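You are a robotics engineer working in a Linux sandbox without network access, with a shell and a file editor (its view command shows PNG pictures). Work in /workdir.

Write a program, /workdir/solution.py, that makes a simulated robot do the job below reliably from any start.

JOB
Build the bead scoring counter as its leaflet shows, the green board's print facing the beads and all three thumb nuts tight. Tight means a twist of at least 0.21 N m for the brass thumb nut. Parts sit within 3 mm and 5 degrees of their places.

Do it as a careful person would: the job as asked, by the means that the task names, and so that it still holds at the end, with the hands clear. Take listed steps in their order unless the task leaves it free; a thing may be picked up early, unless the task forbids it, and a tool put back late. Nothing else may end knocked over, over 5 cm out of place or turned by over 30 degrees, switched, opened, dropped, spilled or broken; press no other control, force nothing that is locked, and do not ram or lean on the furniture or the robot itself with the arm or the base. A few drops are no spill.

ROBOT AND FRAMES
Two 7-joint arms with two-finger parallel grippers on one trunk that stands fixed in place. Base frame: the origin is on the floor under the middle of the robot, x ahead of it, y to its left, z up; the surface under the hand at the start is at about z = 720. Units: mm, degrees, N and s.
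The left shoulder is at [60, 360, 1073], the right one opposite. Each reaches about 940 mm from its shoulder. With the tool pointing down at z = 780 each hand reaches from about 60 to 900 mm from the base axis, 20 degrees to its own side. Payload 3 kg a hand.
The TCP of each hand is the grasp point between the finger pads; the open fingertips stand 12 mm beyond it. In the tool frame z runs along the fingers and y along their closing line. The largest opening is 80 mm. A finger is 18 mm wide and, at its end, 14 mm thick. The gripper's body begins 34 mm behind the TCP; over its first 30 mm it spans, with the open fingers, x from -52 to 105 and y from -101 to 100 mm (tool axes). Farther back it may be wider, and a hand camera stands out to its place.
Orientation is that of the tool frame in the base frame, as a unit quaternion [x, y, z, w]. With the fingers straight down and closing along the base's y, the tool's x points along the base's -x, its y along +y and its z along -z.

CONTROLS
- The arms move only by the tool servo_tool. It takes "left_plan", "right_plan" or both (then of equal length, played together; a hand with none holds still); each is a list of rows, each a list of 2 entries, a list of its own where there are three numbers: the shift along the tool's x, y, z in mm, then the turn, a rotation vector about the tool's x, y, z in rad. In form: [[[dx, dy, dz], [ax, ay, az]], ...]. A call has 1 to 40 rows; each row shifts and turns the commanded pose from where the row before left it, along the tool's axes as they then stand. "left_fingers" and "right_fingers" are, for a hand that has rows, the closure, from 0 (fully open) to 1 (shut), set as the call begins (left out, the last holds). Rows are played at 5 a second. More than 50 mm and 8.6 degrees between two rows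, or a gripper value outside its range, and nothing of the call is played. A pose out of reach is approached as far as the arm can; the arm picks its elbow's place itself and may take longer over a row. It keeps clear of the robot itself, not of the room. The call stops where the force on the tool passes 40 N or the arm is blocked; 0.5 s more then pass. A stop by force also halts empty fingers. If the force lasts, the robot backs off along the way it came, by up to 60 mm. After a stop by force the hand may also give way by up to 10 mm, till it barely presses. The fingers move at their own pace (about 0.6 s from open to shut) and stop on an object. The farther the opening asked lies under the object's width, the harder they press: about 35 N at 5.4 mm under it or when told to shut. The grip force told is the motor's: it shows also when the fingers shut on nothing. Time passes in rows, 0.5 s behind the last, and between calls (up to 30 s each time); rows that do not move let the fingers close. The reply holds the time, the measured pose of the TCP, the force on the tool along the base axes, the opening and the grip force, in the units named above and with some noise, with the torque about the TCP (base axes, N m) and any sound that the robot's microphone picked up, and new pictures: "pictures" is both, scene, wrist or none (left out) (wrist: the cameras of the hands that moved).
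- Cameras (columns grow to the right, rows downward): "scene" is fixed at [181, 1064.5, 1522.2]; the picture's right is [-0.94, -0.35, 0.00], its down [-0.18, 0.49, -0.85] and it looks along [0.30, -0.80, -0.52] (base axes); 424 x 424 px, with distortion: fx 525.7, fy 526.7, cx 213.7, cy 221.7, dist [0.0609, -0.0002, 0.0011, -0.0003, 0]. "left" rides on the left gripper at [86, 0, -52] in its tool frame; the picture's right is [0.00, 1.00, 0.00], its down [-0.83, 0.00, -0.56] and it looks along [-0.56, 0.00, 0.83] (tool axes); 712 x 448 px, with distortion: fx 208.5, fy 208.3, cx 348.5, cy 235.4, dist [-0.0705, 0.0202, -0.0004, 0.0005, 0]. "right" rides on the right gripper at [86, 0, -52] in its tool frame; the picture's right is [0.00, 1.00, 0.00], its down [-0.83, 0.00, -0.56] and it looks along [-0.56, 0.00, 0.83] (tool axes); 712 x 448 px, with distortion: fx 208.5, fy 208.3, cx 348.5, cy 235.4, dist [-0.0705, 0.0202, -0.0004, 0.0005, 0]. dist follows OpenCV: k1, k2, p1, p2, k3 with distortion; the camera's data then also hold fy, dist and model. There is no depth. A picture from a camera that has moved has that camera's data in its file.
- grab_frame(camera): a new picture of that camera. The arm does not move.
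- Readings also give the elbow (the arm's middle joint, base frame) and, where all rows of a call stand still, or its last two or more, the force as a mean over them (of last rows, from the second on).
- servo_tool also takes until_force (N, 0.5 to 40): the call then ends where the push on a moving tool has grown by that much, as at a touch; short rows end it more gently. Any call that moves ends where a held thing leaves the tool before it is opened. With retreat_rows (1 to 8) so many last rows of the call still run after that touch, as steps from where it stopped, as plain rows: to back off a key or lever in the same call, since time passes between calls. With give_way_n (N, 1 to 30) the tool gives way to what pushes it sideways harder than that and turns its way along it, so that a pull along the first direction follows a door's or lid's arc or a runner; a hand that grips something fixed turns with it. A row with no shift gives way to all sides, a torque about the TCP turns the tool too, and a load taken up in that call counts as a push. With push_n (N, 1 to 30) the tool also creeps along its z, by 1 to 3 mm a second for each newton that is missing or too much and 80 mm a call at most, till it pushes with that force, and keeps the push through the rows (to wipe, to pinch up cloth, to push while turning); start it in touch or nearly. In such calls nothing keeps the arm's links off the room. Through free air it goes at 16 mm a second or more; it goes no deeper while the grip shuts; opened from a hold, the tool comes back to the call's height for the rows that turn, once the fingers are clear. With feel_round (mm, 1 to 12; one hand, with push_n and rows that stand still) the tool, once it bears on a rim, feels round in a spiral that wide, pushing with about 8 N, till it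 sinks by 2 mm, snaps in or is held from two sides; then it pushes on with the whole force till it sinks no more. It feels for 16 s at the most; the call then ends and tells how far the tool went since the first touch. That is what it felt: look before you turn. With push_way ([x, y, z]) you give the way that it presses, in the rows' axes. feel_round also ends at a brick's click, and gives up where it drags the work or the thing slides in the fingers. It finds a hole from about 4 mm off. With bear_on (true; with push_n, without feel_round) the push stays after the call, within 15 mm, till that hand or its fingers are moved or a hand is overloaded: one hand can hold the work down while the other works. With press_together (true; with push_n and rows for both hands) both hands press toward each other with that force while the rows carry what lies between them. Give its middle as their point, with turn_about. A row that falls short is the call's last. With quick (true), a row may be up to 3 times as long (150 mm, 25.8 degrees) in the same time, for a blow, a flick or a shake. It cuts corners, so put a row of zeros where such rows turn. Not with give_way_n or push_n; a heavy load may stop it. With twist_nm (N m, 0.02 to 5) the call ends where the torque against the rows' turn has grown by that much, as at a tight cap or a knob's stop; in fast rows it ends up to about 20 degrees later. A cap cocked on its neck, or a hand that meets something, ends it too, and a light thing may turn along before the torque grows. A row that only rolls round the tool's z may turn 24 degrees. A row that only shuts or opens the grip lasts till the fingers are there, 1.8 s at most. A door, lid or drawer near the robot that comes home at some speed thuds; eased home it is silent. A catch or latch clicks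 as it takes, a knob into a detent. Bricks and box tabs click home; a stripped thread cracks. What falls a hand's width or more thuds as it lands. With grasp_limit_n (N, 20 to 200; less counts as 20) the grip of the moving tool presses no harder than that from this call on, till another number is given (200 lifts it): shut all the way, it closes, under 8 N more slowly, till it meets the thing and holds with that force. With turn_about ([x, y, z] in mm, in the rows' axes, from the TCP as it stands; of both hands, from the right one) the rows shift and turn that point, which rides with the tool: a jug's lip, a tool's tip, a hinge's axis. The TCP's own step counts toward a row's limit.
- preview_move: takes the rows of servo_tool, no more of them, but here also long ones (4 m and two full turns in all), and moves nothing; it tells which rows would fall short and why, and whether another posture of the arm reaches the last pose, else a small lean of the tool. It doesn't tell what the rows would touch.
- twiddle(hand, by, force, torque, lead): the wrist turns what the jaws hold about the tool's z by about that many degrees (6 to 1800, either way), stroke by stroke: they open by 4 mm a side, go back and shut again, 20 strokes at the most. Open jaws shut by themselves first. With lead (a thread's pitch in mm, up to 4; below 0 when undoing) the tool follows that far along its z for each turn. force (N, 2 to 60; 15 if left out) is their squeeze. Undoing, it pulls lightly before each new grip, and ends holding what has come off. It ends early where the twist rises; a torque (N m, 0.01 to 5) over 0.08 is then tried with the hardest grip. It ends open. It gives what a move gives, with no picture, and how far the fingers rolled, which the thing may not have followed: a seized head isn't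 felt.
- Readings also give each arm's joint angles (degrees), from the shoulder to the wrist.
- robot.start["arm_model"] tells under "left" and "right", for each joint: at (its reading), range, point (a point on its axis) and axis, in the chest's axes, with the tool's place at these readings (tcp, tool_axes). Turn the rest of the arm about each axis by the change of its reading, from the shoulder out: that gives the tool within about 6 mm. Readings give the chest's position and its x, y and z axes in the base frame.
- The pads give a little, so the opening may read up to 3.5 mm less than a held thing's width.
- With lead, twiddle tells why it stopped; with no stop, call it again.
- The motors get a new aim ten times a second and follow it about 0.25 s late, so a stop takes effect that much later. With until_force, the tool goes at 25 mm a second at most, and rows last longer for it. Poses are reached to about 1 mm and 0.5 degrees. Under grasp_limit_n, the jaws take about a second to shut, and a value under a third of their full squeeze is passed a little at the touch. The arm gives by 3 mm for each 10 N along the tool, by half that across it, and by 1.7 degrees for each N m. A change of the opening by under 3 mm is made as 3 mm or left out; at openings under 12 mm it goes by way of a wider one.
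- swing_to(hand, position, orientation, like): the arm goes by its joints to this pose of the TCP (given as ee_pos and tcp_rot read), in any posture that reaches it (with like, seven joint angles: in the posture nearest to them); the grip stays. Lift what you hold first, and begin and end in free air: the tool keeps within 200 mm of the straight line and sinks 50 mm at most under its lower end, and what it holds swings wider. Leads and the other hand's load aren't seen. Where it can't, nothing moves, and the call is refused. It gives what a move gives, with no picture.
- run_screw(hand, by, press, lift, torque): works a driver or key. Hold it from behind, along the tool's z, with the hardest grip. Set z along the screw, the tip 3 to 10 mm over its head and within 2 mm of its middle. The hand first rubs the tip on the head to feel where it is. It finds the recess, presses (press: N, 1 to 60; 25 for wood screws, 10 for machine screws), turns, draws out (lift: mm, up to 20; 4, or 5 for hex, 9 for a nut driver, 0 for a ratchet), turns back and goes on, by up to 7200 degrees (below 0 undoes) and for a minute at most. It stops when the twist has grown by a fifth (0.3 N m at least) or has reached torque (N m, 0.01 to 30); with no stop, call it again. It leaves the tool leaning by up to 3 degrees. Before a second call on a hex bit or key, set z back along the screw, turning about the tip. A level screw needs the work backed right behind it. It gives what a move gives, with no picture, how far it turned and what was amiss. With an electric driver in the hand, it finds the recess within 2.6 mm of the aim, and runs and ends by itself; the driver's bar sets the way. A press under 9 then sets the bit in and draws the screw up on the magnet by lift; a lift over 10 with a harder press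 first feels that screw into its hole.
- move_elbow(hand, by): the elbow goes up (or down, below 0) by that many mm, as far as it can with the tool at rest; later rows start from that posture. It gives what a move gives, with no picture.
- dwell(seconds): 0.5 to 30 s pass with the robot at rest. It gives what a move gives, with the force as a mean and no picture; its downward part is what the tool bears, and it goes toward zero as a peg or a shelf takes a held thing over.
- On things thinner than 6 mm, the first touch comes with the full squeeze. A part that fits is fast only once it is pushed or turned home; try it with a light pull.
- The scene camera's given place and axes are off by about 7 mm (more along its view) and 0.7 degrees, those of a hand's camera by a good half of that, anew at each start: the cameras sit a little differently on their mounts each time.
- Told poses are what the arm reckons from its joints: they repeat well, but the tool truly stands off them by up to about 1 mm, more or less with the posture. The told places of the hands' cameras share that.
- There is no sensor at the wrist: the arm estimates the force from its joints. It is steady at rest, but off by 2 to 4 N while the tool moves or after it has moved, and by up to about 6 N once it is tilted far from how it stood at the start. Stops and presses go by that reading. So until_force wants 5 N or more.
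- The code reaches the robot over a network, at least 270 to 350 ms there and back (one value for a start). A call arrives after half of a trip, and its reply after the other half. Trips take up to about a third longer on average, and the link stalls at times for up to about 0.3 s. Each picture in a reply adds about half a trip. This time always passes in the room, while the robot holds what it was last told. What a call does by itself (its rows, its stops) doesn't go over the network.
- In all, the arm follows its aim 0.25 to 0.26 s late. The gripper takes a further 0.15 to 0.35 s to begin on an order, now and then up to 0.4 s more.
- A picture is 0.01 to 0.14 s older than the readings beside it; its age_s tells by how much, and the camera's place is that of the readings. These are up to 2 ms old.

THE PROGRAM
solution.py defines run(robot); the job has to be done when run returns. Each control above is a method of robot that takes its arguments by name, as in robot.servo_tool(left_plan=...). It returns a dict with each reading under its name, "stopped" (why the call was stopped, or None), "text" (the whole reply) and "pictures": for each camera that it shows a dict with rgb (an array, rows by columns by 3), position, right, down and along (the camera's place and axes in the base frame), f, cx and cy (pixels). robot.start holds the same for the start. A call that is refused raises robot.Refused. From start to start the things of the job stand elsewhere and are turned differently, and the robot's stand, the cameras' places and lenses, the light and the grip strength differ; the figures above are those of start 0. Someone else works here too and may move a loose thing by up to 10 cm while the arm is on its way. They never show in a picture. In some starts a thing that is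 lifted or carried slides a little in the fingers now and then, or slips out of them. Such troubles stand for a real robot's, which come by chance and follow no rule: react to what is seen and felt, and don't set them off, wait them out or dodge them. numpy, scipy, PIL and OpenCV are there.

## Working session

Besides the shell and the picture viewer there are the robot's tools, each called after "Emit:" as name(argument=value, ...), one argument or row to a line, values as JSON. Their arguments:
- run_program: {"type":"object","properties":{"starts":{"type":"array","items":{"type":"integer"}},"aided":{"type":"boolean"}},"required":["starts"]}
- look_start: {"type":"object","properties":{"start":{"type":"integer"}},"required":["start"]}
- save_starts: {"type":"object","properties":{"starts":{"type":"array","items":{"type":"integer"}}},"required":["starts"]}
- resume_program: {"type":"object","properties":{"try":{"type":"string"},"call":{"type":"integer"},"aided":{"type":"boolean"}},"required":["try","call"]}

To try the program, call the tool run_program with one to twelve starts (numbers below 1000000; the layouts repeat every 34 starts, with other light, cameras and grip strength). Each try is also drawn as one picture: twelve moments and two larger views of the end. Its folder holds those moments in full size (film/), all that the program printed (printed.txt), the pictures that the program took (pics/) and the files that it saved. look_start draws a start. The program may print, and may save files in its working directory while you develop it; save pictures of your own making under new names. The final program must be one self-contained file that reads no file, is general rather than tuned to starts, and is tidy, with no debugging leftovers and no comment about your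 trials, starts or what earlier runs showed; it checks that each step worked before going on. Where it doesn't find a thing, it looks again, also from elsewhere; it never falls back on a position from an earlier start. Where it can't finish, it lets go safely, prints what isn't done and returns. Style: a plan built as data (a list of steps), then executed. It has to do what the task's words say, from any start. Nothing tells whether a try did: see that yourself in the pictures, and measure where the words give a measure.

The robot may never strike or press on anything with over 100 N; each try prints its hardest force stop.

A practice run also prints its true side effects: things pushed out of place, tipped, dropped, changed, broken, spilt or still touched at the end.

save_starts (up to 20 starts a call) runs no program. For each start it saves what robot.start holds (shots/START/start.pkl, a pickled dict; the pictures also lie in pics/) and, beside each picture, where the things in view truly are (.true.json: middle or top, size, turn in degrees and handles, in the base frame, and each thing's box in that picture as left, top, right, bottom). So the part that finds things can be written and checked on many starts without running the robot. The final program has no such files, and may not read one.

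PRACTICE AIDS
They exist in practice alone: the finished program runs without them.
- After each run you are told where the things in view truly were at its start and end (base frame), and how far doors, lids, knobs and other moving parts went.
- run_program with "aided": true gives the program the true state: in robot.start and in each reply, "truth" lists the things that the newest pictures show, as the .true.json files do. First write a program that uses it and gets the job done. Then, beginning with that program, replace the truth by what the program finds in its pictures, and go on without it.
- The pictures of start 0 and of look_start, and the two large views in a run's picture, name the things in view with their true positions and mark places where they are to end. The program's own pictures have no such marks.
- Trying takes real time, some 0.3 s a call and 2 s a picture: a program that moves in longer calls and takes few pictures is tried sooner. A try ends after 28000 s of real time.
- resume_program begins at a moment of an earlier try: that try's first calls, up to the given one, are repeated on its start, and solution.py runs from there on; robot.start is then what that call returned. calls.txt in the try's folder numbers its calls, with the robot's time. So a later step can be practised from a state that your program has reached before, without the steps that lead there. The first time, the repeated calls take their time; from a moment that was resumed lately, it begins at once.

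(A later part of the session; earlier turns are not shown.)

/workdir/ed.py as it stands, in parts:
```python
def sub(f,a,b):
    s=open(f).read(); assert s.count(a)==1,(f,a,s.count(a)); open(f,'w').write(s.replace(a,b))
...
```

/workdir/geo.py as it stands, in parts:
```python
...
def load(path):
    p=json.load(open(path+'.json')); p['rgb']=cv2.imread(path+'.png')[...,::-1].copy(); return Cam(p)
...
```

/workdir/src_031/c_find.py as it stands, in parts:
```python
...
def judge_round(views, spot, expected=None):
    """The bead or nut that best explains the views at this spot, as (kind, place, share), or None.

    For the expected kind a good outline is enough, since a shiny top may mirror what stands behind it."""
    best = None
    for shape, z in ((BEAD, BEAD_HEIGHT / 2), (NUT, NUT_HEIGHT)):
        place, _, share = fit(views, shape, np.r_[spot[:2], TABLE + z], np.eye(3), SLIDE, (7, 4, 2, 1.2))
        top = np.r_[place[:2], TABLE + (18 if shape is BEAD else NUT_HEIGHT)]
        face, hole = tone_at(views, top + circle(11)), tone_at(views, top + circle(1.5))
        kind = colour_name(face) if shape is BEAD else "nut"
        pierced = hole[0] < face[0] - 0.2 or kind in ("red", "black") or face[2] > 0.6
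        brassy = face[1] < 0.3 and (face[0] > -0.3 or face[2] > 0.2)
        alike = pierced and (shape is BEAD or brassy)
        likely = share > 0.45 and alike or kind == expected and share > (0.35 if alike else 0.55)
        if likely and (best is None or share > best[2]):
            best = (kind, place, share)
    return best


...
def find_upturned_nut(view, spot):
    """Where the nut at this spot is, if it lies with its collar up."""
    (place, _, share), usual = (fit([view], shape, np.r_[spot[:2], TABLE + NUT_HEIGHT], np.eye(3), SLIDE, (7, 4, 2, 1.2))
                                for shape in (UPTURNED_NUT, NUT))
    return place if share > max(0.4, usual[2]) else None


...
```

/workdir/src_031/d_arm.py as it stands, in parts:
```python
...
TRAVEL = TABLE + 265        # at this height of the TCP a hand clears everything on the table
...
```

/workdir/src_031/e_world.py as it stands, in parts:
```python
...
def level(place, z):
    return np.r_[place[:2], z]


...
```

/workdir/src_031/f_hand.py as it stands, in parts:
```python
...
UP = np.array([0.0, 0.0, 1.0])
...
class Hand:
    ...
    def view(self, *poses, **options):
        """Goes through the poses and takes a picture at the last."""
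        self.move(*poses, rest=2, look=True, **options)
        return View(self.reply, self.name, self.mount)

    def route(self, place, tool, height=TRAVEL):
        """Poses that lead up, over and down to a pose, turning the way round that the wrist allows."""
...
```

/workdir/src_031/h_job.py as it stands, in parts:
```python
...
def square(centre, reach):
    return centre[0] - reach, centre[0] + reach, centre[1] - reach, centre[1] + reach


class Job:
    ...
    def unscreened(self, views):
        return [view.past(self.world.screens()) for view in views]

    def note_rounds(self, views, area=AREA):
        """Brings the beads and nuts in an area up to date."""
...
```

```bash
cd /workdir && sed -n 1,330p src/h_job.py
```

```text
# Where each hand looks from: x, y toward its own side, height over the table, yaw to that side, pitch.
SURVEY = [(500, 220, 300, 0, -15), (730, 220, 280, 0, -10), (690, 100, 270, 60, 0), (690, 100, 270, -60, 0),
          (690, 100, 270, -130, 0), (600, 0, 265, -20, 20), (540, 30, 280, 0, -15)]
SECOND_SURVEY = [(450, 330, 300, -40, 0), (450, 0, 270, 0, -25), (730, 150, 270, -170, 0), (730, 330, 270, -150, 0)]
# Offsets that are tried in turn where a part lands beside its seat.
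SEARCH = [(0, 0), (1, 0), (-1, 0), (0.5, 0.9), (-0.5, -0.9), (-0.5, 0.9), (0.5, -0.9), (2, 0), (-2, 0),
          (1.5, 0.9), (-1.5, -0.9), (-1.5, 0.9), (1.5, -0.9), (0, 1.8), (0, -1.8)]
IN_PADS = np.array([0.3, 3, 1.5, 4, 0, 0.2])        # how a part can lie between the pads, its x across them
BOARD_TRAVEL = TIP + BOARD_HEIGHT + 15
SEATED = BOARD_TOP + 5                              # a board whose top is seen below this is down in its groove
FRAME_LIFT = 32                                     # the frame is carried just over the beads on the table
MEETING = np.array([450, 0, TABLE + 330])           # where one hand passes a nut to the other
THREAD = 0.8                                        # mm a turn
TWIST = 0.4                                         # N m: the 0.21 asked for, and a reserve for the reading's error
NUT_SQUEEZE = 33                                    # N: with this grip the fingers slip round a nut at about 0.55 N m


def square(centre, reach):
    return centre[0] - reach, centre[0] + reach, centre[1] - reach, centre[1] + reach


class Job:
    """The steps of the job. Each one can be begun again after a Trouble."""

    def __init__(self, robot):
        self.robot, self.world = robot, World()
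        self.hands = [Hand(robot, name) for name in SIDE]
        self.calibrated = self.retrying = False

    # Looking

    def other(self, hand):
        return next(other for other in self.hands if other is not hand)

    def holder(self, kind):
        return next((hand for hand in self.hands if hand.load and hand.load.kind == kind), None)

    def free_hands(self):
        return [hand for hand in self.hands if not hand.load]

    def use(self, hand):
        """Gives this hand the table to itself."""
        self.hands = [hand, self.other(hand)]
        if not self.hands[1].load:
            self.hands[1].park()
        return hand

    def look_round(self, places):
        views = []
        for hand in self.free_hands():
            side, own = self.use(hand).arm.side, []
            for x, y, z, yaw, pitch in places:
                own.append(hand.view(*hand.route(np.array([x, side * y, TABLE + z]), tool_axes(side * yaw, pitch)),
                                     opening=80, step=48))
            if not self.calibrated:
                hand.mount = calibrate(own)
            views += own
        self.calibrated = True
        return views

    def front_view(self, hand):
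        """Looks at the frame from in front, where the other hand has room to work at it."""
        axes = self.world.base[1] @ frame(-35 * hand.arm.side)
        place = level(self.world.base[0], TABLE + 215) - 245 * axes[:, 0]
        return hand.view(*hand.route(place, axes @ tool_axes(0, 12)), opening=80, step=40)

    def unscreened(self, views):
        return [view.past(self.world.screens()) for view in views]

    def note_rounds(self, views, area=AREA):
        """Brings the beads and nuts in an area up to date."""
        world, views = self.world, self.unscreened(views)
        unseen = list(world.loose)
        for kind, place, share in find_rounds(views, area):
            known = [item for item in unseen if np.linalg.norm(item.place[:2] - place[:2]) < 15]
            if known:
                unseen.remove(known[0])
                if share > 0.6 and (np.linalg.norm(known[0].place[:2] - place[:2]) > 4 or kind in world.missing()):
                    known[0].kind, known[0].place = kind, place
            elif share > 0.55 and not world.taken(place, 0):
                world.loose.append(Loose(kind, place))
        for item in unseen:
            face = level(item.place, TABLE + 15) + circle(10)
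            near = [view for view in steepest(views, item.place, 3) if view.shows(view.project(face)).all()]
            if (near and area[0] < item.place[0] < area[1] and area[2] < item.place[1] < area[3]
                    and strangeness(tone_at(near, face)) < 0.2 and not judge_round(near, item.place, item.kind)):
                world.loose.remove(item)

    def note_board(self, board):
        self.world.board = level(board[0], BOARD_TOP), board[1]
        if not inside(self.world.base, board[0], 43.5, 116):
            self.world.stand = level(board[0], TABLE + 20), frame(yaw_of(board[1]))

    def survey(self):
        world, views = self.world, self.look_round(SURVEY)
        if self.retrying:
            views += self.look_round(SECOND_SURVEY)
        world.base, board = find_base(views), find_board(views)
        if not (world.base and board):
            raise Trouble("the frame or the board is not to be seen")
        self.note_board(board)
        world.bar, world.leaflet = find_bar(self.unscreened(views)), find_leaflet(self.unscreened(views), world.base)
        if not (world.bar and world.leaflet):
            raise Trouble("the bar or the leaflet is not to be seen")
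        world.note_clutter(self.unscreened(views))
        self.note_rounds(views)
        if world.missing():
            self.note_rounds(self.look_round(SECOND_SURVEY))

    def take_stock(self):
        """Looks for beads and nuts while some are missing."""
        world = self.world
        for places in (SURVEY, SECOND_SURVEY):
            if world.missing():
                views = self.look_round(places)
                self.note_rounds(views)
                for kind in world.missing():
                    self.rescue(kind, self.unscreened(views))

    # Moving parts on the table

    def pick(self, item, carry):
        """Takes a bead or a nut."""
        world, hand, kind = self.world, self.use(carry.hand), item.kind
        (place, tool), opening = carry.pick, GRIPS[kind].opening
        view = hand.view(*hand.route(level(place, TRAVEL), tool), opening=opening, step=48)
        self.note_rounds([view], square(place, 140))
        place, obstacles = level(item.place, place[2]), world.obstacles(item)
        if item not in world.loose or roomiest(hand, place, [tool], opening, obstacles)[1] < min(carry.room - 2, ENOUGH):
            raise Trouble("things have been moved")
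        room = hand.arm.room(place[None], tool[None], opening, obstacles, hand.reading("joint angles")[2])[0]
        hand.lift_elbow(3 if room < AMPLE else DRIFT)
        view = hand.view((place + 55 * UP, tool))
        upturned = find_upturned_nut(view, place) if kind == "nut" else None
        found = judge_round([view], place, kind) if upturned is None else (kind, upturned)
        if not found:
            world.loose.remove(item)
            raise Trouble("it is not there")
        item.kind, item.place = found[:2]
        if item.kind != kind or np.linalg.norm(item.place[:2] - place[:2]) > max(4, carry.room / 2):
            raise Trouble("it is not as it seemed")
        hand.descend(level(item.place, place[2] - (upturned is not None)), tool)
        hand.grip(kind)
        hand.carry(kind, (level(hand.pose[0], item.place[2]), frame(lean_and_yaw(tool)[1] + 90)))
        world.loose.remove(item)
        if upturned is not None:
            self.turn_over(hand, item)
            raise Trouble("the nut lay upside down")
        return hand

    def turn_over(self, giver, nut):
        """The other hand takes a nut from the opposite side and sets it down the right way up."""
        taker = self.other(giver)
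        put = at_spot(self.world, nut, free_spot(self.world, nut, taker.arm.side))(taker, 0)[0]

        def facing(hand, away):
            side = hand.arm.side
            return MEETING + [0, side * away, 0], turn([1, 0, 0], -90 * side) @ tool_axes(90 * side * (hand is taker))

        giver.move(*giver.route(*facing(giver, NUT_HEIGHT - 1)), step=30)
        taker.move(*taker.route(*facing(taker, 70)), opening=GRIPS["nut"].opening, step=40)
        taker.move(facing(taker, 0), step=5, until_force=8)
        taker.grip("nut")
        taker.load = Load("nut", (taker.pose[0], taker.pose[1] @ tool_axes()), taker.pose, put)
        giver.release(GRIPS["nut"].opening)
        giver.move(facing(giver, 90), step=15)
        self.set_down(self.use(taker), *put)

    def rescue(self, kind, views):
        """Lays a bead or a nut that has fallen awkwardly flat in the open. If it is hemmed in, it is only noted."""
        world, pose = self.world, find_fallen(views, kind, self.world.unknown)
        if not pose:
            return
        views = steepest(views, pose[0], 3)
        for _ in range(2):
            carry = plan_rescue(world, pose, self.free_hands())
            if carry.room < LEAST:
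                world.loose.append(Loose(kind, pose[0]))
                return
            hand, (place, tool) = self.use(carry.hand), carry.pick
            hand.move(*hand.route(level(place, TRAVEL), tool), opening=GRIPS["fallen"].opening, step=40)
            hand.lift_elbow()
            views += self.unscreened([hand.view((place + 55 * UP, tool))])
            *pose, share = fit_fallen(views, kind, pose[0])
            if share < 0.45:
                return
        hand.descend(level(pose[0], place[2]), tool)
        hand.grip("fallen")
        hand.load = Load("fallen", pose, hand.pose, carry.put)
        self.set_down(hand, *carry.put)

    def set_down(self, hand, place, tool):
        """Lowers what the hand holds till it stands, and lets go."""
        world, kind = self.world, hand.load.kind
        hand.move(*hand.route(level(place, BOARD_TRAVEL if kind == "board" else TRAVEL), tool), step=30)
        hand.move((place + 25 * UP, tool), step=20)
        hand.move((place - UP, tool), step=2, until_force=6)
        part = hand.part
        hand.release(GRIPS[kind].opening)
        if kind == "bar":
            world.bar = level(part[0], TABLE + BAR_HEIGHT), frame(yaw_of(part[1]))
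        elif kind not in ("board", "fallen"):
            world.loose.append(Loose(kind, level(part[0], TABLE + (NUT_HEIGHT if kind == "nut" else BEAD_HEIGHT / 2))))
        self.note_rounds([hand.view(hand.rise())], square(place, 80))

    def awkward(self):
        """The beads and nuts that no hand could take once the parts before them are on the frame."""
        later = {False: self.world.changed(aside=None, stacks=[4, 4, 4]),
                 True: self.world.changed(aside=None, stacks=[5, 5, 5], board_in=True, bar_on=True)}
        return [item for item in self.world.loose for world in [later[item.kind == "nut"]]
                if plan_carry(world, item, at_rod(world, HOME_ROD.get(item.kind, 1), item.kind), self.hands).room < ENOUGH
                and plan_shift(world, item, self.hands).room < ENOUGH]

    def clear_awkward(self):
        self.bring_into_open(self.awkward())

    def bring_into_open(self, items):
        """Sets parts down in front of the jig. For those behind the rods, the frame is stood aside meanwhile."""
        world = self.world
        while items:
            carry, item = best_shift(world, items, self.hands)
            if carry.room < ENOUGH and not world.aside and not world.board_in:
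                pose, room = plan_aside(world, items, self.hands)
                if room > max(LEAST, carry.room + 2):
                    self.move_frame(pose)
                    continue
            if carry.room < LEAST:
                break
            self.set_down(self.pick(item, carry), *carry.put)
            items = [other for other in items if other is not item and other in world.loose]
        if world.aside:
            self.move_frame(world.base)

    def take_frame(self, goal):
        world, opening = self.world, GRIPS["frame"].opening
        if world.frame_adrift:
            hand = self.use(self.hands[0])
            views = [hand.view(*hand.route(level(world.frame[0] + [x, y * hand.arm.side, 0], TRAVEL), tool_axes(yaw)))
                     for x, y, yaw in ((-30, 0, 0), (0, 70, 50 * hand.arm.side), (60, 0, -20 * hand.arm.side))]
            world.aside = find_frame([view.past(world.bead_columns()) for view in views], world.frame) or world.frame
        carry = plan_frame(world, goal, self.hands)
        if carry.room < LEAST:
            raise Trouble("the frame is out of reach")
        hand, (place, tool) = self.use(carry.hand), carry.pick
        seen = self.sight_tips(hand.view(*hand.route(place + 50 * world.frame[1][:, 2], tool), opening=opening, step=40))
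        if seen is world.frame and world.frame_adrift:
            raise Trouble("the frame is not to be seen standing")
        hand.descend(place + (seen[0] - world.frame[0]) * [1, 1, 0], tool)
        world.aside, world.frame_adrift = world.frame, True
        hand.grip("frame")
        hand.carry("frame", world.frame)
        return hand

    def move_frame(self, goal):
        """Carries the frame low over the table, out of its jig or back into it."""
        world, hand = self.world, self.take_frame(goal)
        load, lift = hand.load, FRAME_LIFT * UP
        try:
            hand.move(hand.rise(hand.aim[0][2] + 16), step=2)
            hand.move(hand.pose_for((level(hand.part[0], BASE_TOP) + lift, goal[1])), step=5, angle=2)
            hand.move(hand.pose_for((goal[0] + lift, goal[1])), step=10)
            if goal is world.base:
                self.seat_frame(hand)
            else:
                hand.move(hand.pose_for((goal[0] - 2 * UP, goal[1])), step=2, until_force=7)
        finally:
            world.aside = carried(load.part, load.tool, hand.pose)
        hand.release(GRIPS["frame"].opening)
        view = hand.view(hand.rise(TIP + 20)).past(world.bead_columns())
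        place, axes, share = fit([view], WHOLE_FRAME, *goal, [2, 2, 0, 0, 0, 1])
        if share < 0.4:
            raise Trouble("the frame does not stand as it should")
        world.aside, world.frame_adrift = (place, axes), False
        if goal is world.base:
            world.aside, world.base = None, fit([view], BASE, *goal, [1, 1, 0, 0, 0, 0.3])[:2]

    def seat_frame(self, hand):
        """Eases the frame into its jig, a back corner first."""
        place, axes = self.world.base
        for x, y in SEARCH[:7]:
            hand.part = sight_hanging_frame(hand.view(), hand.part)
            hand.move(hand.pose_for((place + 22 * UP, axes)), step=8)
            hand.ease_in((place + [x, y, 0], axes), (29, 95, -20), [
                ((-3, -3, 17), (-1.4, 4.5, 0)), ((-3, -3, 9), (-1.4, 4.5, 0)), ((2, 2, 9), (-1.4, 4.5, 0)),
                ((1.5, 1.5, 9), (0, 0, 0)), ((0, 0, -3), (0, 0, 0))])
            if hand.part[0][2] < BASE_TOP + 4:
                return
            hand.move(hand.rise(hand.aim[0][2] + 20), step=4)
        raise Trouble("the frame does not go back into the jig")

    # Putting parts on the rods

    def sight_tips(self, view):
        """The pose of the frame that the tips of its rods show."""
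        place, axes, share = fit([view], TIPS, *self.world.frame, [1.5, 1.5, 0.7, 0, 0, 0.2], (5, 3, 1.5, 1.2))
        return (place, axes) if share > 0.35 else self.world.frame

    def put_over_tips(self, hand, shape, hover, index, top, slack, stride):
        """Lowers a held part over the tips till its origin is within slack of the height top. Gives the pose aimed at."""
        hand.move(*hand.route(level(hover[0], TRAVEL), hover[1]), step=25 if shape is BAR else 40)
        for x, y in SEARCH:
            view = hand.view(hover, step=20)
            *held, share = fit([view], shape, *hand.part, IN_PADS, (6, 4, 2, 1.2))
            if share < 0.35:
                raise Trouble("it has turned in the fingers")
            hand.part = held
            base = self.sight_tips(view.past([held[0] + body @ held[1].T for body in shape.bodies]))
            axes = frame(yaw_of(held[1]))
            if shape is BAR:
                axes = base[1] @ frame(180 * (held[1][:, 0] @ base[1][:, 0] < 0))
            elif degrees_between(axes, held[1]) < 4:
                axes = held[1]
            place, tool = hand.pose_for((level(base[0] + base[1] @ HOLES[index], top) + [stride * x, stride * y, 0], axes))
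            hand.move((level(place, hover[0][2] - 4), tool), rest=1, step=15)
            hand.move((place, tool), step=3, until_force=6)
            if hand.pose[0][2] < place[2] + slack:
                return place, tool
            hand.move(hand.rise(hover[0][2]), step=8)
        raise Trouble("it does not go over the tip")

    def feel_past_shoulder(self, hand, place, tool):
        """A bead's hole is little wider than the rod. Where it catches on the shoulder, it is tried round about."""
        for x, y in SEARCH[1:] + SEARCH + SEARCH:
            if hand.pose[0][2] < place[2] + 5:
                return
            spot, clear = place + [1.25 * x, 1.25 * y, 0], hand.pose[0][2] + 3
            hand.move(hand.rise(clear), (level(spot, clear), tool), rest=1)
            hand.move((spot, tool), step=2, until_force=6)
```

```bash
cd /workdir && sed -n 331,640p src/h_job.py
```

```text
        raise Trouble("it does not go past the rod's shoulder")

    def fetch(self, kind, index):
        """Takes a bead or a nut for a rod. Gives the hand and a pose over that rod."""
        world = self.world
        if world.aside:
            self.move_frame(world.base)
        carry, item = best_carry(world, kind, index, self.hands)
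        if item and carry.room < ENOUGH:
            self.bring_into_open([item])
            carry, item = best_carry(world, kind, index, self.hands)
        if not item:
            raise Trouble(f"no {kind} is to be seen")
        if carry.room < LEAST:
            raise Trouble(f"no hand gets at the {kind}")
        return self.pick(item, carry), (level(carry.put[0], carry.pick[0][2] + TIP + 10 - TABLE), carry.put[1])

    def shows_bead(self, hand, colour, index, number):
        """Looks whether the beads on a rod reach up to this one."""
        centre = self.world.rod(index, BASE_TOP + BEAD_HEIGHT * (number - 0.5))
        return any(tops_stack(hand.view(*hand.route(level(centre - shift, TRAVEL), tool_axes()), step=48), centre, colour)
                   for shift in ([90, 0, 0], [130, -40 * hand.arm.side, 0]))

    def thread_bead(self, colour, index, number):
        """Puts a bead on its rod, unless one that has slipped from the fingers is there already."""
        if not (colour in self.world.missing() and self.shows_bead(self.hands[0], colour, index, number)):
            hand, hover = self.fetch(colour, index)
            self.feel_past_shoulder(hand, *self.put_over_tips(hand, BEAD, hover, index, SHOULDER - 1, 25, 1.8))
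            hand.release(44)
            if not self.shows_bead(hand, colour, index, number):
                raise Trouble("the bead is not on the rod")
        self.world.stacks[index] = number

    # The board

    def take_board(self):
        world = self.world
        world.board = world.board or find_board(self.look_round(SURVEY))
        if not world.board:
            raise Trouble("the board is not to be seen")
        hand = self.use(min(self.hands, key=lambda hand: np.linalg.norm(hand.arm.points[0] - world.board[0])))
        axes = frame(yaw_of(world.board[1]))
        view = hand.view(*hand.route(level(world.board[0] - 150 * axes[:, 0], TRAVEL), axes @ tool_axes(0, 10)),
                         opening=80, step=48).past(world.bead_columns())
        *board, share = fit_board(view, world.board, [4, 4, 0.3, 0, 1, 2])
        if share < 0.3:
            world.board = None
            raise Trouble("the board is not where it was")
        self.note_board(board)
        board, blank, axes = world.board, shows_blank(view, board), frame(yaw_of(board[1]))
        (place, tool), room = plan_board(world, hand, blank)
        if room < LEAST:
            raise Trouble("the board is out of reach")
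        hand.lift_elbow()
        hand.move(*hand.route(place - 50 * tool[:, 2], tool), opening=GRIPS["board"].opening, step=40)
        hand.descend(place, tool)
        hand.grip("board")
        up, along = -tool[:, 2], axes[:, 1] * (-1 if blank else 1)
        offset = board[0] - hand.pose[0]
        hand.carry("board", (hand.pose[0] + up * (offset @ up) + along * (offset @ along),
                             np.c_[np.cross(along, up), along, up]))
        world.board = None
        hand.move((place + 25 * up, tool), step=3)
        return hand

    def place_board(self):
        world, goal = self.world, self.world.seated_board()
        hand = self.use(self.holder("board") or self.take_board())
        watcher, (place, tool) = self.other(hand), hand.pose_for(goal)
        behind = (block(hand.part, [0, -BOARD_HALF, 0], [0, BOARD_HALF, 0]) - goal[0]) @ goal[1][:, 0]
        free = behind.min() > 5 and degrees_between(hand.part[1], goal[1]) < 40
        hand.move(*hand.route(place + 30 * UP + 10 * goal[1][:, 0], tool, TIP + 25 if free else BOARD_TRAVEL), step=15)
        view = self.front_view(watcher)
        for offset in (0, -1.5, 1.5, 0, -3, 3):
            hand.part = self.sight_board(view, hand.part, 0.3)
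            if self.seat_board(hand, offset) and self.sight_board(watcher.view(), hand.part, 0.3)[0][2] < SEATED:
                break
            hand.move(hand.rise(place[2] + 30), step=4)
            view = watcher.view()
        else:
            raise Trouble("the board does not go into the groove")
        world.board = goal
        hand.release(20)
        hand.move(hand.rise(), step=15)
        world.board = self.sight_board(watcher.view(), goal, 2)
        watcher.park()
        if world.board[0][2] > SEATED:
            raise Trouble("the board is not down in its groove")
        world.board_in = True

    def seat_board(self, hand, offset):
        """Feels for the groove with a corner of the board, then swings the rest in. Tells whether it went down."""
        place, axes = self.world.seated_board()
        end = np.sign((hand.pose[0] - hand.part[0]) @ axes[:, 1])
        rim, corner = level(place + offset * axes[:, 0], BASE_TOP + BOARD_HEIGHT), (0, end * BOARD_HALF, -BOARD_HEIGHT)
        inward, leaning, upright = -28 * end, entry_tilt(end), entry_tilt(end, 0)

        def tool_at(x, z, tilt):
            return hand.pose_for(eased((rim, axes), corner, (x, inward, z), tilt))

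        def lower(x, tilt):
            """Gives the height over the rim at which the corner comes to rest."""
            hand.move(tool_at(x, -6, tilt), step=0.8, until_force=7)
            return hand.pose[0][2] - tool_at(x, 0, tilt)[0][2]

        hand.move(tool_at(3, 9, leaning), tool_at(-2.5, 4, leaning), step=4, angle=2)
        touch = lower(-2.5, leaning)
        if touch > -4:
            rim = rim + touch * UP
            hand.ease_in((rim, axes), corner, [((-2.5, inward, -1), leaning), ((6, inward, -1), leaning),
                                               ((1.5, inward, -1.5), upright)])
            if lower(0.5, upright) > -3.5:
                return False
        hand.ease_in((rim, axes), corner, [((0, inward, -5), upright), ((0, 2 * end, -4), (-3 * end, 0, 0)),
                                           ((0, 2 * end, -4), (0, 0, 0)), ((0, 0, -21), (0, -1.7, 0))])
        return hand.part[0][2] < SEATED + 3

    def sight_board(self, view, expected, lean):
        """The pose of the board over the frame, where it may lean by so many degrees."""
        *board, share = fit_board(view.past(self.world.bead_columns()), expected, [lean, 5, 3, 3, lean / 2, 0])
        if share < 0.25:
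            raise Trouble("the board is not to be seen at the frame")
        return board

    # The bar

    def fetch_bar(self):
        """Takes the bar, by way of an open place if its middle is hemmed in. Gives the hand and a pose before the tips."""
        world, middle = self.world, (0, PITCH / 2, -PITCH / 2)
        world.bar = world.bar or find_bar(self.unscreened(self.look_round(SURVEY)))
        if not world.bar:
            raise Trouble("the bar is not to be seen")
        carry = plan_bar(world, world.seated_bar(), middle, self.hands)
        if carry.room < 2 * LEAST:
            spot = level(free_spot(world, "bar", reach=130), TABLE + BAR_HEIGHT), world.base[1]
            shift = plan_bar(world, spot, np.arange(-80, 81, 16), self.hands)
            if shift.room > max(LEAST, carry.room + 2):
                self.set_down(self.take_bar(shift), *shift.put)
                carry = plan_bar(world, world.seated_bar(), middle, self.hands)
        if carry.room < LEAST:
            raise Trouble("no hand gets at the bar")
        hover = level(carry.put[0] - 60 * world.base[1][:, 0], carry.pick[0][2] + TIP + 10 - TABLE), carry.put[1]
        return self.take_bar(carry), hover

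    def take_bar(self, carry):
        world, opening, planned = self.world, GRIPS["bar"].opening, self.world.bar
        hand, (place, tool) = self.use(carry.hand), carry.pick
        self.sight_bar(hand.view(*hand.route(level(place, TRAVEL), tool), opening=opening, step=48))
        hand.lift_elbow()
        self.sight_bar(hand.view((place + 70 * UP, tool)))
        hand.descend(*carried(carry.pick, planned, world.bar))
        hand.grip("bar")
        axes = frame(lean_and_yaw(hand.pose[1])[1] + 90)
        hand.carry("bar", (hand.pose[0] + axes @ ((world.bar[0] - hand.pose[0]) @ axes * [0, 1, 1]), axes))
        world.bar = None
        return hand

    def sight_bar(self, view):
        world = self.world
        *bar, share = fit(self.unscreened([view]), BAR, *world.bar, SLIDE_AND_TURN, (6, 4, 2, 1.2))
        world.bar = bar if share > 0.55 else None
        if not world.bar:
            raise Trouble("the bar has been moved")

    def shows_bar(self, hand):
        """Looks whether the bar lies on the shoulders of the rods."""
        seat = self.world.seated_bar()
        for pose in (hand.rise(), (level(seat[0], TRAVEL), tool_axes())):
            top, _, share = fit([hand.view(*hand.route(*pose), step=20)], BAR, *seat, [1.5, 1.5, 3, 2, 2, 1])
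            if share > 0.6 and top[2] < seat[0][2] + 2.5:
                return True
        return False

    def place_bar(self):
        """Puts the bar on the rods, unless it has come to lie there at an earlier attempt."""
        if self.world.bar or not self.shows_bar(self.use(self.hands[0])):
            hand, hover = self.fetch_bar()
            self.put_over_tips(hand, BAR, hover, 1, SHOULDER + BAR_HEIGHT - 3, 6, 0.9)
            hand.release(68)
            if not self.shows_bar(hand):
                raise Trouble("the bar is not down on the rods' shoulders")
        self.world.bar_on = True

    # The nuts

    def place_nut(self, index):
        if not self.world.nuts_on[index]:
            hand, hover = self.fetch("nut", index)
            self.put_over_tips(hand, NUT, hover, index, TIP + 2, 6, 0.9)
            hand.load, self.world.nuts_on[index] = None, True
            self.screw(hand)
            hand.release(40)
        self.tighten_nut(index)

    def screw(self, hand):
        """Turns the nut as far as the wrist goes. Tells whether it has shown signs of holding back."""
        gap, degrees = hand.gap, hand.roll_left(1)
        return hand.roll(degrees, THREAD * degrees / 360, twist_nm=TWIST) or abs(hand.gap - gap) > 0.35

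    def tighten_nut(self, index):
        world = self.world
        put = at_rod(world, index, "nut")
        hand = self.use(max(self.hands, key=lambda hand: min(put(hand, 0)[1], ENOUGH)))
        (place, tool), low, holding_back = put(hand, 0)[0], SHOULDER + BAR_HEIGHT + grasp_height(0), False
        top = self.sight_nut(hand, index, (level(place, TIP + 40), tool))
        hand.descend(level(top, low), tool)
        for _ in range(18):
            if hand.gap > 35 or hand.roll_left(1) < 100:
                if hand.gap < 35:
                    hand.release(40)
                hand.roll(-hand.roll_left(-1), hand.aim[0][2] - low)
                hand.grip("nut", NUT_SQUEEZE)
            if holding_back and self.holds_fast(hand):
                hand.release(40)
                break
            holding_back = self.screw(hand)
        else:
            raise Trouble("the nut does not draw tight")
        seat = world.rod(index, SHOULDER + BAR_HEIGHT + NUT_HEIGHT)
        top, _, share = fit([hand.view(hand.rise(TIP + 40), step=10)], NUT, seat, np.eye(3), [1.5, 1.5, 1.5, 0, 0, 0])
        if share > 0.35 and top[2] > seat[2] + 2.5:
            raise Trouble("the nut has jammed above the bar")

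    def sight_nut(self, hand, index, pose):
        """The middle of the top of the nut on a rod."""
        for shift in ([0, 0, 0], [-20, 0, 25]):
            view = hand.view(*hand.route(pose[0] + shift, pose[1], TIP + 40), opening=40, step=20)
            top, _, share = best_fit([view], NUT, [self.world.rod(index, TIP + z) for z in (-2, 1, 4)], np.eye(3),
                                     [1.5, 1.5, 1.5, 0, 0, 0])
            if share > 0.35:
                return top
        self.world.nuts_on[index] = False
        raise Trouble("the nut is not on the rod")

    def holds_fast(self, hand):
        """Turns on in steps. A tight nut stays behind, and its knurls work the fingers open and shut again."""
        worked = 0
        for step in range(8):
            gap = hand.gap
            hand.roll(12)
            worked += abs(hand.gap - gap) * (abs(hand.gap - gap) > 0.15)
            if worked > 2 or (step >= 3 and worked < 0.5):
                break
        return worked > 2

    # The end, and what follows a Trouble

    def right_board(self):
        """The board has play in its groove. A finger eases it forward, or else the bead that it leans on back."""
        world, hand = self.world, self.use(max(self.hands, key=lambda hand: hand.arm.side))
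        (back, left, _), tool = world.base[1].T, world.base[1] @ tool_axes(90, -85)
        edge = level(world.base[0] + GROOVE * back + (BOARD_HALF + 3) * left, SHOULDER - 23)
        bead, lookout = world.rod(0, BASE_TOP + 4.5 * BEAD_HEIGHT) + 6 * left, edge - 35 * back + 40 * left
        view, nudges = hand.view(*hand.route(lookout, tool), opening=70, step=30), {-1: 0, 1: 0}
        for _ in range(9):
            lean = board_lean(view, world.seated_bar())
            if lean is None:
                raise Trouble("the edge of the board is not to be seen")
            if -1.5 - 0.35 * nudges[1] < lean < 1.2 + 0.1 * nudges[-1]:      # a degree puts its middle 1.3 mm out
                return
            way, face = (-1, edge + 1.5 * back) if lean > 0 else (1, bead - 17.2 * back)
            nudges[way] += 1
            end = face + way * (hand.gap / 2 + 0.6 * nudges[way]) * back
            start = end - way * 14 * back
            hand.move((start + 45 * left, tool), step=15)
            hand.move((start, tool), step=5, until_force=8)
            hand.move((end, tool), step=0.8, rest=1)
            hand.move((start, tool), step=2)
            view = hand.view((start + 45 * left, tool), (lookout, tool), step=10)
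        raise Trouble("the board leans")

    def clear_hands(self):
        for hand in self.hands:
            hand.park()

    def let_down_frame(self):
        """Stands a frame that is still in the fingers on whatever is under it."""
        hand = self.holder("frame")
        if hand:
            hand.move(hand.pose_for((level(hand.part[0], BASE_TOP - 2), hand.part[1])), step=2, until_force=7)
            self.world.aside = hand.part
            hand.release(GRIPS["frame"].opening)

    def recover(self):
        """Takes the hands up, lays back what they hold and looks for what has fallen."""
        self.let_down_frame()
        for hand in self.hands:
            hand.withdraw()
        for hand in self.hands:
            if hand.load and hand.load.kind != "board":
                self.set_down(hand, *hand.load.origin)
        if self.world.frame_adrift:
            self.move_frame(self.world.base)
        if self.world.leaflet:
            self.take_stock()

    def give_up(self):
        """Puts back what the hands hold and takes them away."""
        with contextlib.suppress(Trouble):
            self.let_down_frame()
        for hand in list(self.hands):
            with contextlib.suppress(Trouble):
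                hand.withdraw()
                if hand.load:
                    self.set_down(hand, *hand.load.origin)
                hand.park()
```

```bash
cd /workdir && cat t70.py ed.py mkdev.py; cat /tmp/bash_jobs.1000/3fd951f4749b/stdout | wc -l; nproc
```

```text
import sys,pickle,glob,cv2,numpy as np,types,io,contextlib
from multiprocessing import Pool
cv2.setNumThreads(1)
class Off(BaseException): pass
def f(run):
    src=open(run+'/solution.py').read();d=pickle.load(open(run+'/log.pkl','rb'));log={e['n']:e for e in d['log']}
    g={'__name__':'__main__'};exec(compile(src,'s','exec'),g);out=[];fit=g['fit']
    class R:
        start=d['start'];Refused=KeyError;n=0
        def __getattr__(s,name):
            def call(**k):
                s.n+=1;e=log.get(s.n)
                if not e or e['name']!=name or e['step']!=s.step or bool(e['reply']['pictures'])!=(k.get('pictures')=='wrist'): raise Off
                r=dict(e['reply']);r['pictures']={h:dict(c,rgb=cv2.imdecode(r['jpg'][h],1)[...,::-1].copy()) for h,c in r['pictures'].items()};return r
            return call
    rob=R()
    def spy(views,shape,*a,**k):
        r=fit(views,shape,*a,**k);fr=sys._getframe(1);st=[]
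        while fr.f_code.co_name not in('attempt','f'): st.append(fr.f_code.co_name);fr=fr.f_back
        name=next((n for n,v in g.items() if v is shape),'?')
        if 'find_rounds' not in st and 'find_fallen' not in st: out.append((run,rob.step,rob.n,'/'.join(x for x in st[::-1] if x[0]!='<'),name,r[2]))
        return r
    g['fit']=spy;off=[]
    for k,(n,blob) in d['states'].items():
        if k==0: continue
        job=g['Job'](rob);g['load'](job,blob);rob.n=n;rob.step=k
        for h in job.hands: h.reply=log[n]['reply']
        if not any(e['step']==k for e in log.values()): continue
        m=len(out)
        try:
            with contextlib.redirect_stdout(io.StringIO()): g['_attempt'](job,g['PLAN'][k])
        except Off: off.append(k);del out[m:]
    return run,off,out
res=[]
with Pool(2) as P:
    for run,off,out in P.imap(f,[r for p in sys.argv[2:] for r in sorted(glob.glob(f'runs/{p}*'))]): print(run,'off',off,flush=True);res+=out
pickle.dump(res,open(sys.argv[1],'wb'))
def sub(f,a,b):
    s=open(f).read(); assert s.count(a)==1,(f,a,s.count(a)); open(f,'w').write(s.replace(a,b))
def between(f,a,b,new):
    s=open(f).read(); i=s.index(a); j=s.index(b,i); open(f,'w').write(s[:i]+new+s[j:])
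A,B,C,D,E,H,G,J,Z=['src/'+n+'.py' for n in 'a_camera b_shapes c_find d_arm e_world f_hand g_plan h_job z_run'.split()]
import sys,glob,pickle,base64
s=''.join(open(f).read() for f in sorted(glob.glob('src/*.py')));foot=open('devfoot.py').read()
for a in sys.argv[1:]:
    if a.startswith('skip='): foot=foot.replace('SKIP = ()','SKIP = '+a[5:])
    elif a.startswith('add='): foot+=open(a[4:]).read()
    else:
        run,k=a.split(':');d=pickle.load(open(glob.glob(f'runs/{run}*/log.pkl')[0],'rb'));n,blob=d['states'][int(k)]
        foot=foot.replace('RESUME = None','RESUME = '+repr((int(k),base64.b64encode(blob),base64.b64encode(pickle.dumps(d['start'])))));print('resume at call',n)
open('solution.py','w').write(s+foot);compile(s+foot,'solution.py','exec')
20
2
```

```bash
cd /workdir && cat > e15.py <<'EOF'
from ed import *
sub(C,"share > (0.35 if alike else 0.55)","share > (0.35 if alike else 0.4)")
sub(J,"""        view = hand.view(*hand.route(level(place, TRAVEL), tool), opening=opening, step=48)
        self.note_rounds([view], square(place, 140))
""","""        far = hand.view(*hand.route(level(place, TRAVEL), tool), opening=opening, step=48)
        self.note_rounds([far], square(place, 140))
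""")
sub(J,"""        view = hand.view((place + 55 * UP, tool))
        upturned = find_upturned_nut(view, place) if kind == "nut" else None
        found = judge_round([view], place, kind) if upturned is None else (kind, upturned)
""","""        near = hand.view((place + 55 * UP, tool))
        upturned = find_upturned_nut(near, place) if kind == "nut" else None
        found = judge_round([near], place, kind) if upturned is None else (kind, upturned)
        if self.retrying and not (found and found[0] == kind):
            found = judge_round(self.unscreened([far]), place, kind) or found
""")
EOF
python e15.py && python mkdev.py 031_start100:23; cat devfoot.py; ls runs | tail -10
```

```text
resume at call 320


# ---- development only ----
import pickle, sys, time, base64, traceback
np.set_printoptions(precision=2, suppress=True, linewidth=200)
class Spy:
    def __init__(s, robot):
        s.r, s.start, s.Refused, s.log, s.n, s.t = robot, robot.start, robot.Refused, [], 0, 0
    def __getattr__(s, name):
        def call(**k):
            r = getattr(s.r, name)(**k); s.n += 1; s.t = r.get('time_s', s.t)
            f, st = sys._getframe(1), []
            while f and f.f_code.co_name not in ('run', 'attempt'): st.append(f.f_code.co_name); f = f.f_back
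            d = {a: b for a, b in r.items() if a not in ('pictures', 'truth')}
            d['pictures'] = {h: {a: b for a, b in c.items() if a != 'rgb'} for h, c in (r.get('pictures') or {}).items()}
            d['jpg'] = {h: cv2.imencode('.jpg', np.asarray(c['rgb'])[..., ::-1], [cv2.IMWRITE_JPEG_QUALITY, 96, cv2.IMWRITE_JPEG_SAMPLING_FACTOR, cv2.IMWRITE_JPEG_SAMPLING_FACTOR_444])[1] for h, c in (r.get('pictures') or {}).items()}
            s.log.append(dict(n=s.n, name=name, stack=st[::-1], args={a: (len(b) if a.endswith('plan') else b) for a, b in k.items()}, reply=d, step=s.step, real=time.time(), cpu=time.process_time()))
            return r
        return call
def dump(job):
    return pickle.dumps(dict(world=dict(vars(job.world), loose=[(i.kind, i.place) for i in job.world.loose]),
        hands={h.name: (h.mount, h.aim, None) for h in job.hands}, order=job.hands[0].name,
        job={k: v for k, v in vars(job).items() if k not in ('world', 'hands', 'left', 'right', 'robot')}))
def load(job, blob):
    d = pickle.loads(blob); vars(job.world).update(d['world']); job.world.loose = [Loose(*i) for i in d['world']['loose']]
    for h in job.hands: h.mount, h.aim, _ = d['hands'][h.name]
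    job.hands.sort(key=lambda h: h.name != d['order']); vars(job).update(d['job'])
RESUME = None
_attempt, _run, _Job = attempt, run, Job
def attempt(job, step):
    spy = job.robot; k = PLAN.index(step)
    if RESUME and k < RESUME[0] or k in SKIP: return True
    if RESUME and k == RESUME[0]: load(job, base64.b64decode(RESUME[1]))
    spy.step = k; spy.states[k] = (spy.n, dump(job))
    return _attempt(job, step)
SKIP = ()
def run(robot):
    spy = Spy(robot); spy.states = {}; spy.step = -1
    if RESUME: spy.start = dict(pickle.loads(base64.b64decode(RESUME[2])), **{k: v for k, v in robot.start.items() if k != 'arm_model' and 'ee_pos' not in k and 'tcp_rot' not in k}); spy.now = robot.start
    try: _run(spy)
    except Exception: traceback.print_exc(file=sys.stdout)
    print('calls', spy.n, 't', spy.t, 'heard', [(e['n'], e['reply']['heard']) for e in spy.log if e['reply'].get('heard') and 'thread_bead' not in e['stack'][:1] or e['reply'].get('heard') and e['stack'][1] != 'release'])
    pickle.dump(dict(log=spy.log, states=spy.states, start={k: v for k, v in spy.start.items() if k not in ('pictures', 'truth')}), open('log.pkl', 'wb'))
if True:
    _init = Hand.__init__
    def __init(self, robot, name):
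        _init(self, robot, name)
        if RESUME: self.reply = robot.now
    Hand.__init__ = __init
030_start78
030_start80
031_start100
031_start101
031_start69
031_start71
031_start73
031_start74
031_start76
031_start84
```

Emit:
resume_program(
  try="031_start100",
  call=320,
)

```text
start 100: the program ran to its end; ended at 1135 s after 74 calls; force stops 0; side effects: none; picture: runs/032_start100/film.png
truly, at the start (base frame, mm): white score bead middle [460.0, -230.0, 730.0], turned -38.0 degrees; white score bead middle [427.0, 63.0, 730.0], turned 57.0 degrees; white score bead middle [756.0, 104.0, 730.0], turned 99.0 degrees; white score bead middle [635.0, 16.0, 730.0], turned -147.0 degrees; black score bead middle [748.0, 12.0, 730.0], turned 115.0 degrees; yellow score bead middle [440.0, -354.0, 730.0], turned 24.0 degrees; yellow score bead middle [513.0, -304.0, 730.0], turned -74.0 degrees; yellow score bead middle [513.0, 46.0, 730.0], turned 48.0 degrees; yellow score bead middle [802.0, 167.0, 730.0], turned -30.0 degrees; black score bead middle [435.0, -165.0, 730.0], turned -117.0 degrees; red score bead middle [753.0, -149.0, 730.0], turned -36.0 degrees; red score bead middle [543.0, 156.0, 730.0], turned -39.0 degrees; red score bead middle [673.0, -138.0, 730.0], turned 150.0 degrees; red score bead middle [752.0, -59.0, 730.0], turned 92.0 degrees; black score bead middle [673.0, 150.0, 730.0], turned 71.0 degrees; green back board middle [755.0, -283.0, 803.0], turned -95.0 degrees
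truly, at the end (base frame, mm): white score bead middle [600.0, -76.0, 750.0], turned -59.0 degrees; white score bead middle [600.0, -77.0, 770.0], turned 56.0 degrees; white score bead middle [600.0, -77.0, 810.0], turned 109.0 degrees; white score bead middle [600.0, -76.0, 790.0], turned 143.0 degrees; black score bead middle [600.0, -138.0, 830.0], turned 109.0 degrees; yellow score bead middle [600.0, -138.0, 810.0], turned 24.0 degrees; yellow score bead middle [600.0, -138.0, 790.0], turned -72.0 degrees; yellow score bead middle [600.0, -138.0, 750.0], turned 45.0 degrees; yellow score bead middle [600.0, -138.0, 770.0], turned -28.0 degrees; black score bead middle [600.0, -76.0, 830.0], turned -118.0 degrees; red score bead middle [600.0, -201.0, 790.0], turned -108.0 degrees; red score bead middle [600.0, -200.0, 770.0], turned -40.0 degrees; red score bead middle [600.0, -200.0, 810.0], turned 10.0 degrees; red score bead middle [600.0, -200.0, 750.0], turned 82.0 degrees; black score bead middle [600.0, -200.0, 830.0], turned 172.0 degrees; green back board middle [624.0, -139.0, 804.0], turned -90.0 degrees
The counter is built.
calls 74 t 1135.3 heard []
```

```bash
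cd /workdir && cat > t71.py <<'EOF'
import pickle,numpy as np,collections
r=pickle.load(open('shares.pkl','rb'))
g=collections.defaultdict(dict)
for run,step,n,st,name,sh in r:
    key=('/'.join(st.split('/')[1:]) or st,name)
    k=(run,step,n)
    g[key][k]=max(g[key].get(k,0),sh)
for key,v in sorted(g.items()):
    s=sorted(v.items(),key=lambda e:e[1]); a=np.array([x[1] for x in s])
    print(key,len(a),np.round(np.percentile(a,[0,1,5,50]),2),[(k[0][5:],k[1],k[2],round(x,2)) for k,x in s[:3]])
EOF
python t71.py; tail -14 /tmp/bash_jobs.1000/3fd951f4749b/stdout
```

```text
('board_lean', '?') 53 [0.83 0.88 0.92 1.  ] [('026_start51', 23, 598, 0.83), ('027_start59', 23, 443, 0.92), ('027_start59', 23, 448, 0.92)]
('board_lean', 'BAR') 53 [0.5  0.52 0.57 0.63] [('027_start63', 23, 400, 0.5), ('026_start51', 23, 593, 0.54), ('027_start63', 23, 405, 0.54)]
('bring_into_open/move_frame', 'BASE') 9 [0.56 0.56 0.56 0.59] [('030_start68', 1, 72, 0.56), ('030_start77', 1, 51, 0.57), ('030_start65', 1, 50, 0.57)]
('bring_into_open/move_frame', 'WHOLE_FRAME') 18 [0.5  0.51 0.53 0.6 ] [('030_start67', 1, 27, 0.5), ('031_start101', 1, 26, 0.54), ('030_start80', 1, 26, 0.54)]
('bring_into_open/move_frame/seat_frame/sight_hanging_frame/best_fit', '?') 9 [0.74 0.74 0.74 0.77] [('030_start66', 1, 53, 0.74), ('030_start65', 1, 42, 0.74), ('030_start75', 1, 51, 0.75)]
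('bring_into_open/move_frame/take_frame/sight_tips', 'TIPS') 18 [0.35 0.35 0.37 0.49] [('030_start75', 1, 45, 0.35), ('030_start75', 1, 17, 0.37), ('031_start101', 1, 85, 0.43)]
('bring_into_open/pick/find_upturned_nut', 'NUT') 4 [0.72 0.72 0.73 0.82] [('030_start68', 1, 49, 0.72), ('031_start101', 19, 335, 0.77), ('027_start56', 1, 20, 0.87)]
('bring_into_open/pick/find_upturned_nut', 'UPTURNED_NUT') 4 [0.23 0.24 0.24 0.29] [('030_start75', 1, 28, 0.23), ('031_start101', 19, 335, 0.27), ('030_start68', 1, 49, 0.3)]
('bring_into_open/pick/judge_round', 'BEAD') 30 [0.16 0.19 0.26 0.73] [('031_start101', 1, 49, 0.16), ('030_start75', 1, 28, 0.26), ('027_start56', 1, 20, 0.26)]
('bring_into_open/pick/judge_round', 'NUT') 30 [0.09 0.13 0.23 0.34] [('031_start101', 1, 49, 0.09), ('030_start67', 1, 51, 0.23), ('026_start53', 1, 47, 0.24)]
('bring_into_open/return_frame', 'BASE') 5 [0.53 0.53 0.53 0.59] [('027_start56', 1, 54, 0.53), ('026_start47', 1, 46, 0.56), ('027_start60', 1, 64, 0.59)]
('bring_into_open/return_frame/sight_hanging_frame/best_fit', '?') 6 [0.67 0.67 0.68 0.74] [('027_start62', 1, 47, 0.67), ('026_start53', 1, 58, 0.72), ('027_start56', 1, 46, 0.73)]
('bring_into_open/take_frame/sight_tips', 'TIPS') 6 [0.44 0.44 0.44 0.49] [('027_start60', 1, 29, 0.44), ('026_start47', 1, 20, 0.45), ('027_start56', 1, 28, 0.49)]
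('fetch/bring_into_open/pick/find_upturned_nut', 'NUT') 27 [0.45 0.45 0.47 0.69] [('031_start100', 23, 323, 0.45), ('031_start100', 23, 491, 0.47), ('031_start100', 23, 351, 0.48)]
('fetch/bring_into_open/pick/find_upturned_nut', 'UPTURNED_NUT') 27 [0.13 0.13 0.15 0.26] [('031_start100', 23, 491, 0.13), ('031_start100', 23, 435, 0.13), ('031_start74', 23, 343, 0.19)]
('fetch/bring_into_open/pick/judge_round', 'BEAD') 28 [0.18 0.19 0.21 0.28] [('031_start100', 23, 351, 0.18), ('030_start77', 22, 407, 0.2), ('026_start53', 21, 454, 0.21)]
('fetch/bring_into_open/pick/judge_round', 'NUT') 28 [0.37 0.39 0.45 0.69] [('027_start61', 5, 131, 0.37), ('031_start100', 23, 323, 0.45), ('031_start100', 23, 491, 0.47)]
('fetch/bring_into_open/return_frame', 'BASE') 1 [0.5 0.5 0.5 0.5] [('027_start61', 5, 150, 0.5)]
('fetch/bring_into_open/return_frame/sight_hanging_frame/best_fit', '?') 1 [0.67 0.67 0.67 0.67] [('027_start61', 5, 142, 0.67)]
('fetch/bring_into_open/take_frame/sight_tips', 'TIPS') 1 [0.63 0.63 0.63 0.63] [('027_start61', 5, 124, 0.63)]
('fetch/pick/find_upturned_nut', 'NUT') 85 [0.54 0.54 0.58 0.71] [('030_start80', 22, 399, 0.54), ('027_start56', 22, 370, 0.54), ('030_start80', 20, 279, 0.56)]
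('fetch/pick/find_upturned_nut', 'UPTURNED_NUT') 85 [0.13 0.16 0.21 0.3 ] [('026_start51', 21, 489, 0.13), ('030_start80', 22, 399, 0.17), ('031_start101', 23, 494, 0.17)]
('fetch/pick/judge_round', 'BEAD') 561 [0.04 0.12 0.22 0.79] [('031_start73', 10, 118, 0.04), ('030_start78', 5, 54, 0.06), ('030_start77', 2, 54, 0.07)]
('fetch/pick/judge_round', 'NUT') 561 [0.06 0.12 0.21 0.32] [('030_start78', 5, 54, 0.06), ('031_start73', 10, 118, 0.08), ('031_start69', 2, 50, 0.08)]
('fetch_bar/take_bar/sight_bar', 'BAR') 18 [0.79 0.79 0.81 0.87] [('031_start73', 20, 267, 0.79), ('031_start100', 20, 214, 0.81), ('031_start74', 20, 228, 0.81)]
('put_over_tips', 'BAR') 30 [0.77 0.77 0.78 0.88] [('026_start47', 19, 238, 0.77), ('031_start74', 20, 234, 0.78), ('026_start47', 19, 246, 0.79)]
('put_over_tips', 'BEAD') 456 [0.15 0.43 0.56 0.75] [('031_start101', 12, 244, 0.15), ('027_start61', 8, 223, 0.18), ('030_start66', 2, 67, 0.23)]
('put_over_tips', 'NUT') 94 [0.6  0.65 0.67 0.78] [('026_start51', 22, 549, 0.6), ('030_start78', 22, 358, 0.65), ('031_start84', 21, 266, 0.65)]
('put_over_tips/sight_tips', 'TIPS') 577 [0.14 0.18 0.23 0.49] [('027_start62', 2, 67, 0.14), ('030_start68', 22, 443, 0.17), ('026_start48', 22, 330, 0.17)]
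('shows_bar', 'BAR') 29 [0.11 0.13 0.46 0.89] [('026_start53', 19, 341, 0.11), ('026_start53', 19, 342, 0.18), ('031_start101', 20, 384, 0.87)]
('shows_bead/tops_stack', 'BEAD') 510 [0.   0.   0.03 0.88] [('026_start52', 2, 96, 0), ('026_start52', 2, 97, 0), ('026_start52', 3, 110, 0)]
('sight_board/fit_board', 'BOARD') 81 [0.59 0.59 0.62 0.73] [('030_start68', 18, 273, 0.59), ('031_start84', 18, 238, 0.59), ('027_start60', 18, 250, 0.6)]
('sight_board/fit_board', 'GREEN_BOARD') 81 [0.3  0.33 0.35 0.48] [('027_start60', 18, 250, 0.3), ('030_start80', 18, 262, 0.33), ('026_start49', 18, 211, 0.34)]
('take_bar/find_bar/best_fit', 'BAR') 1 [0.88 0.88 0.88 0.88] [('026_start53', 19, 358, 0.88)]
('take_bar/sight_bar', 'BAR') 48 [0.79 0.79 0.81 0.88] [('027_start59', 19, 267, 0.79), ('030_start67', 19, 280, 0.8), ('030_start67', 19, 292, 0.81)]
('take_board/fit_board', 'BOARD') 27 [0.42 0.52 0.79 0.87] [('031_start100', 18, 189, 0.42), ('030_start66', 18, 241, 0.79), ('030_start80', 18, 248, 0.81)]
('take_board/fit_board', 'GREEN_BOARD') 27 [0.33 0.41 0.65 0.73] [('031_start100', 18, 189, 0.33), ('026_start55', 18, 241, 0.65), ('030_start66', 18, 241, 0.66)]
('take_stock/note_rounds/judge_round', 'BEAD') 1 [0.2 0.2 0.2 0.2] [('027_start62', 2, 96, 0.2)]
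('take_stock/note_rounds/judge_round', 'NUT') 1 [0.15 0.15 0.15 0.15] [('027_start62', 2, 96, 0.15)]
('tighten_nut', 'NUT') 76 [0.32 0.32 0.37 0.52] [('031_start100', 21, 271, 0.32), ('026_start51', 21, 542, 0.32), ('027_start56', 22, 425, 0.33)]
('tighten_nut/sight_nut/best_fit', 'NUT') 76 [0.72 0.72 0.75 0.81] [('027_start64', 21, 284, 0.72), ('027_start64', 22, 346, 0.72), ('027_start56', 21, 320, 0.75)]
runs/030_start67 off []
runs/030_start68 off [21]
runs/030_start75 off []
runs/030_start77 off []
runs/030_start78 off []
runs/030_start80 off []
runs/031_start100 off [14]
runs/031_start101 off []
runs/031_start69 off []
runs/031_start71 off []
runs/031_start73 off []
runs/031_start74 off []
runs/031_start76 off []
runs/031_start84 off []
```

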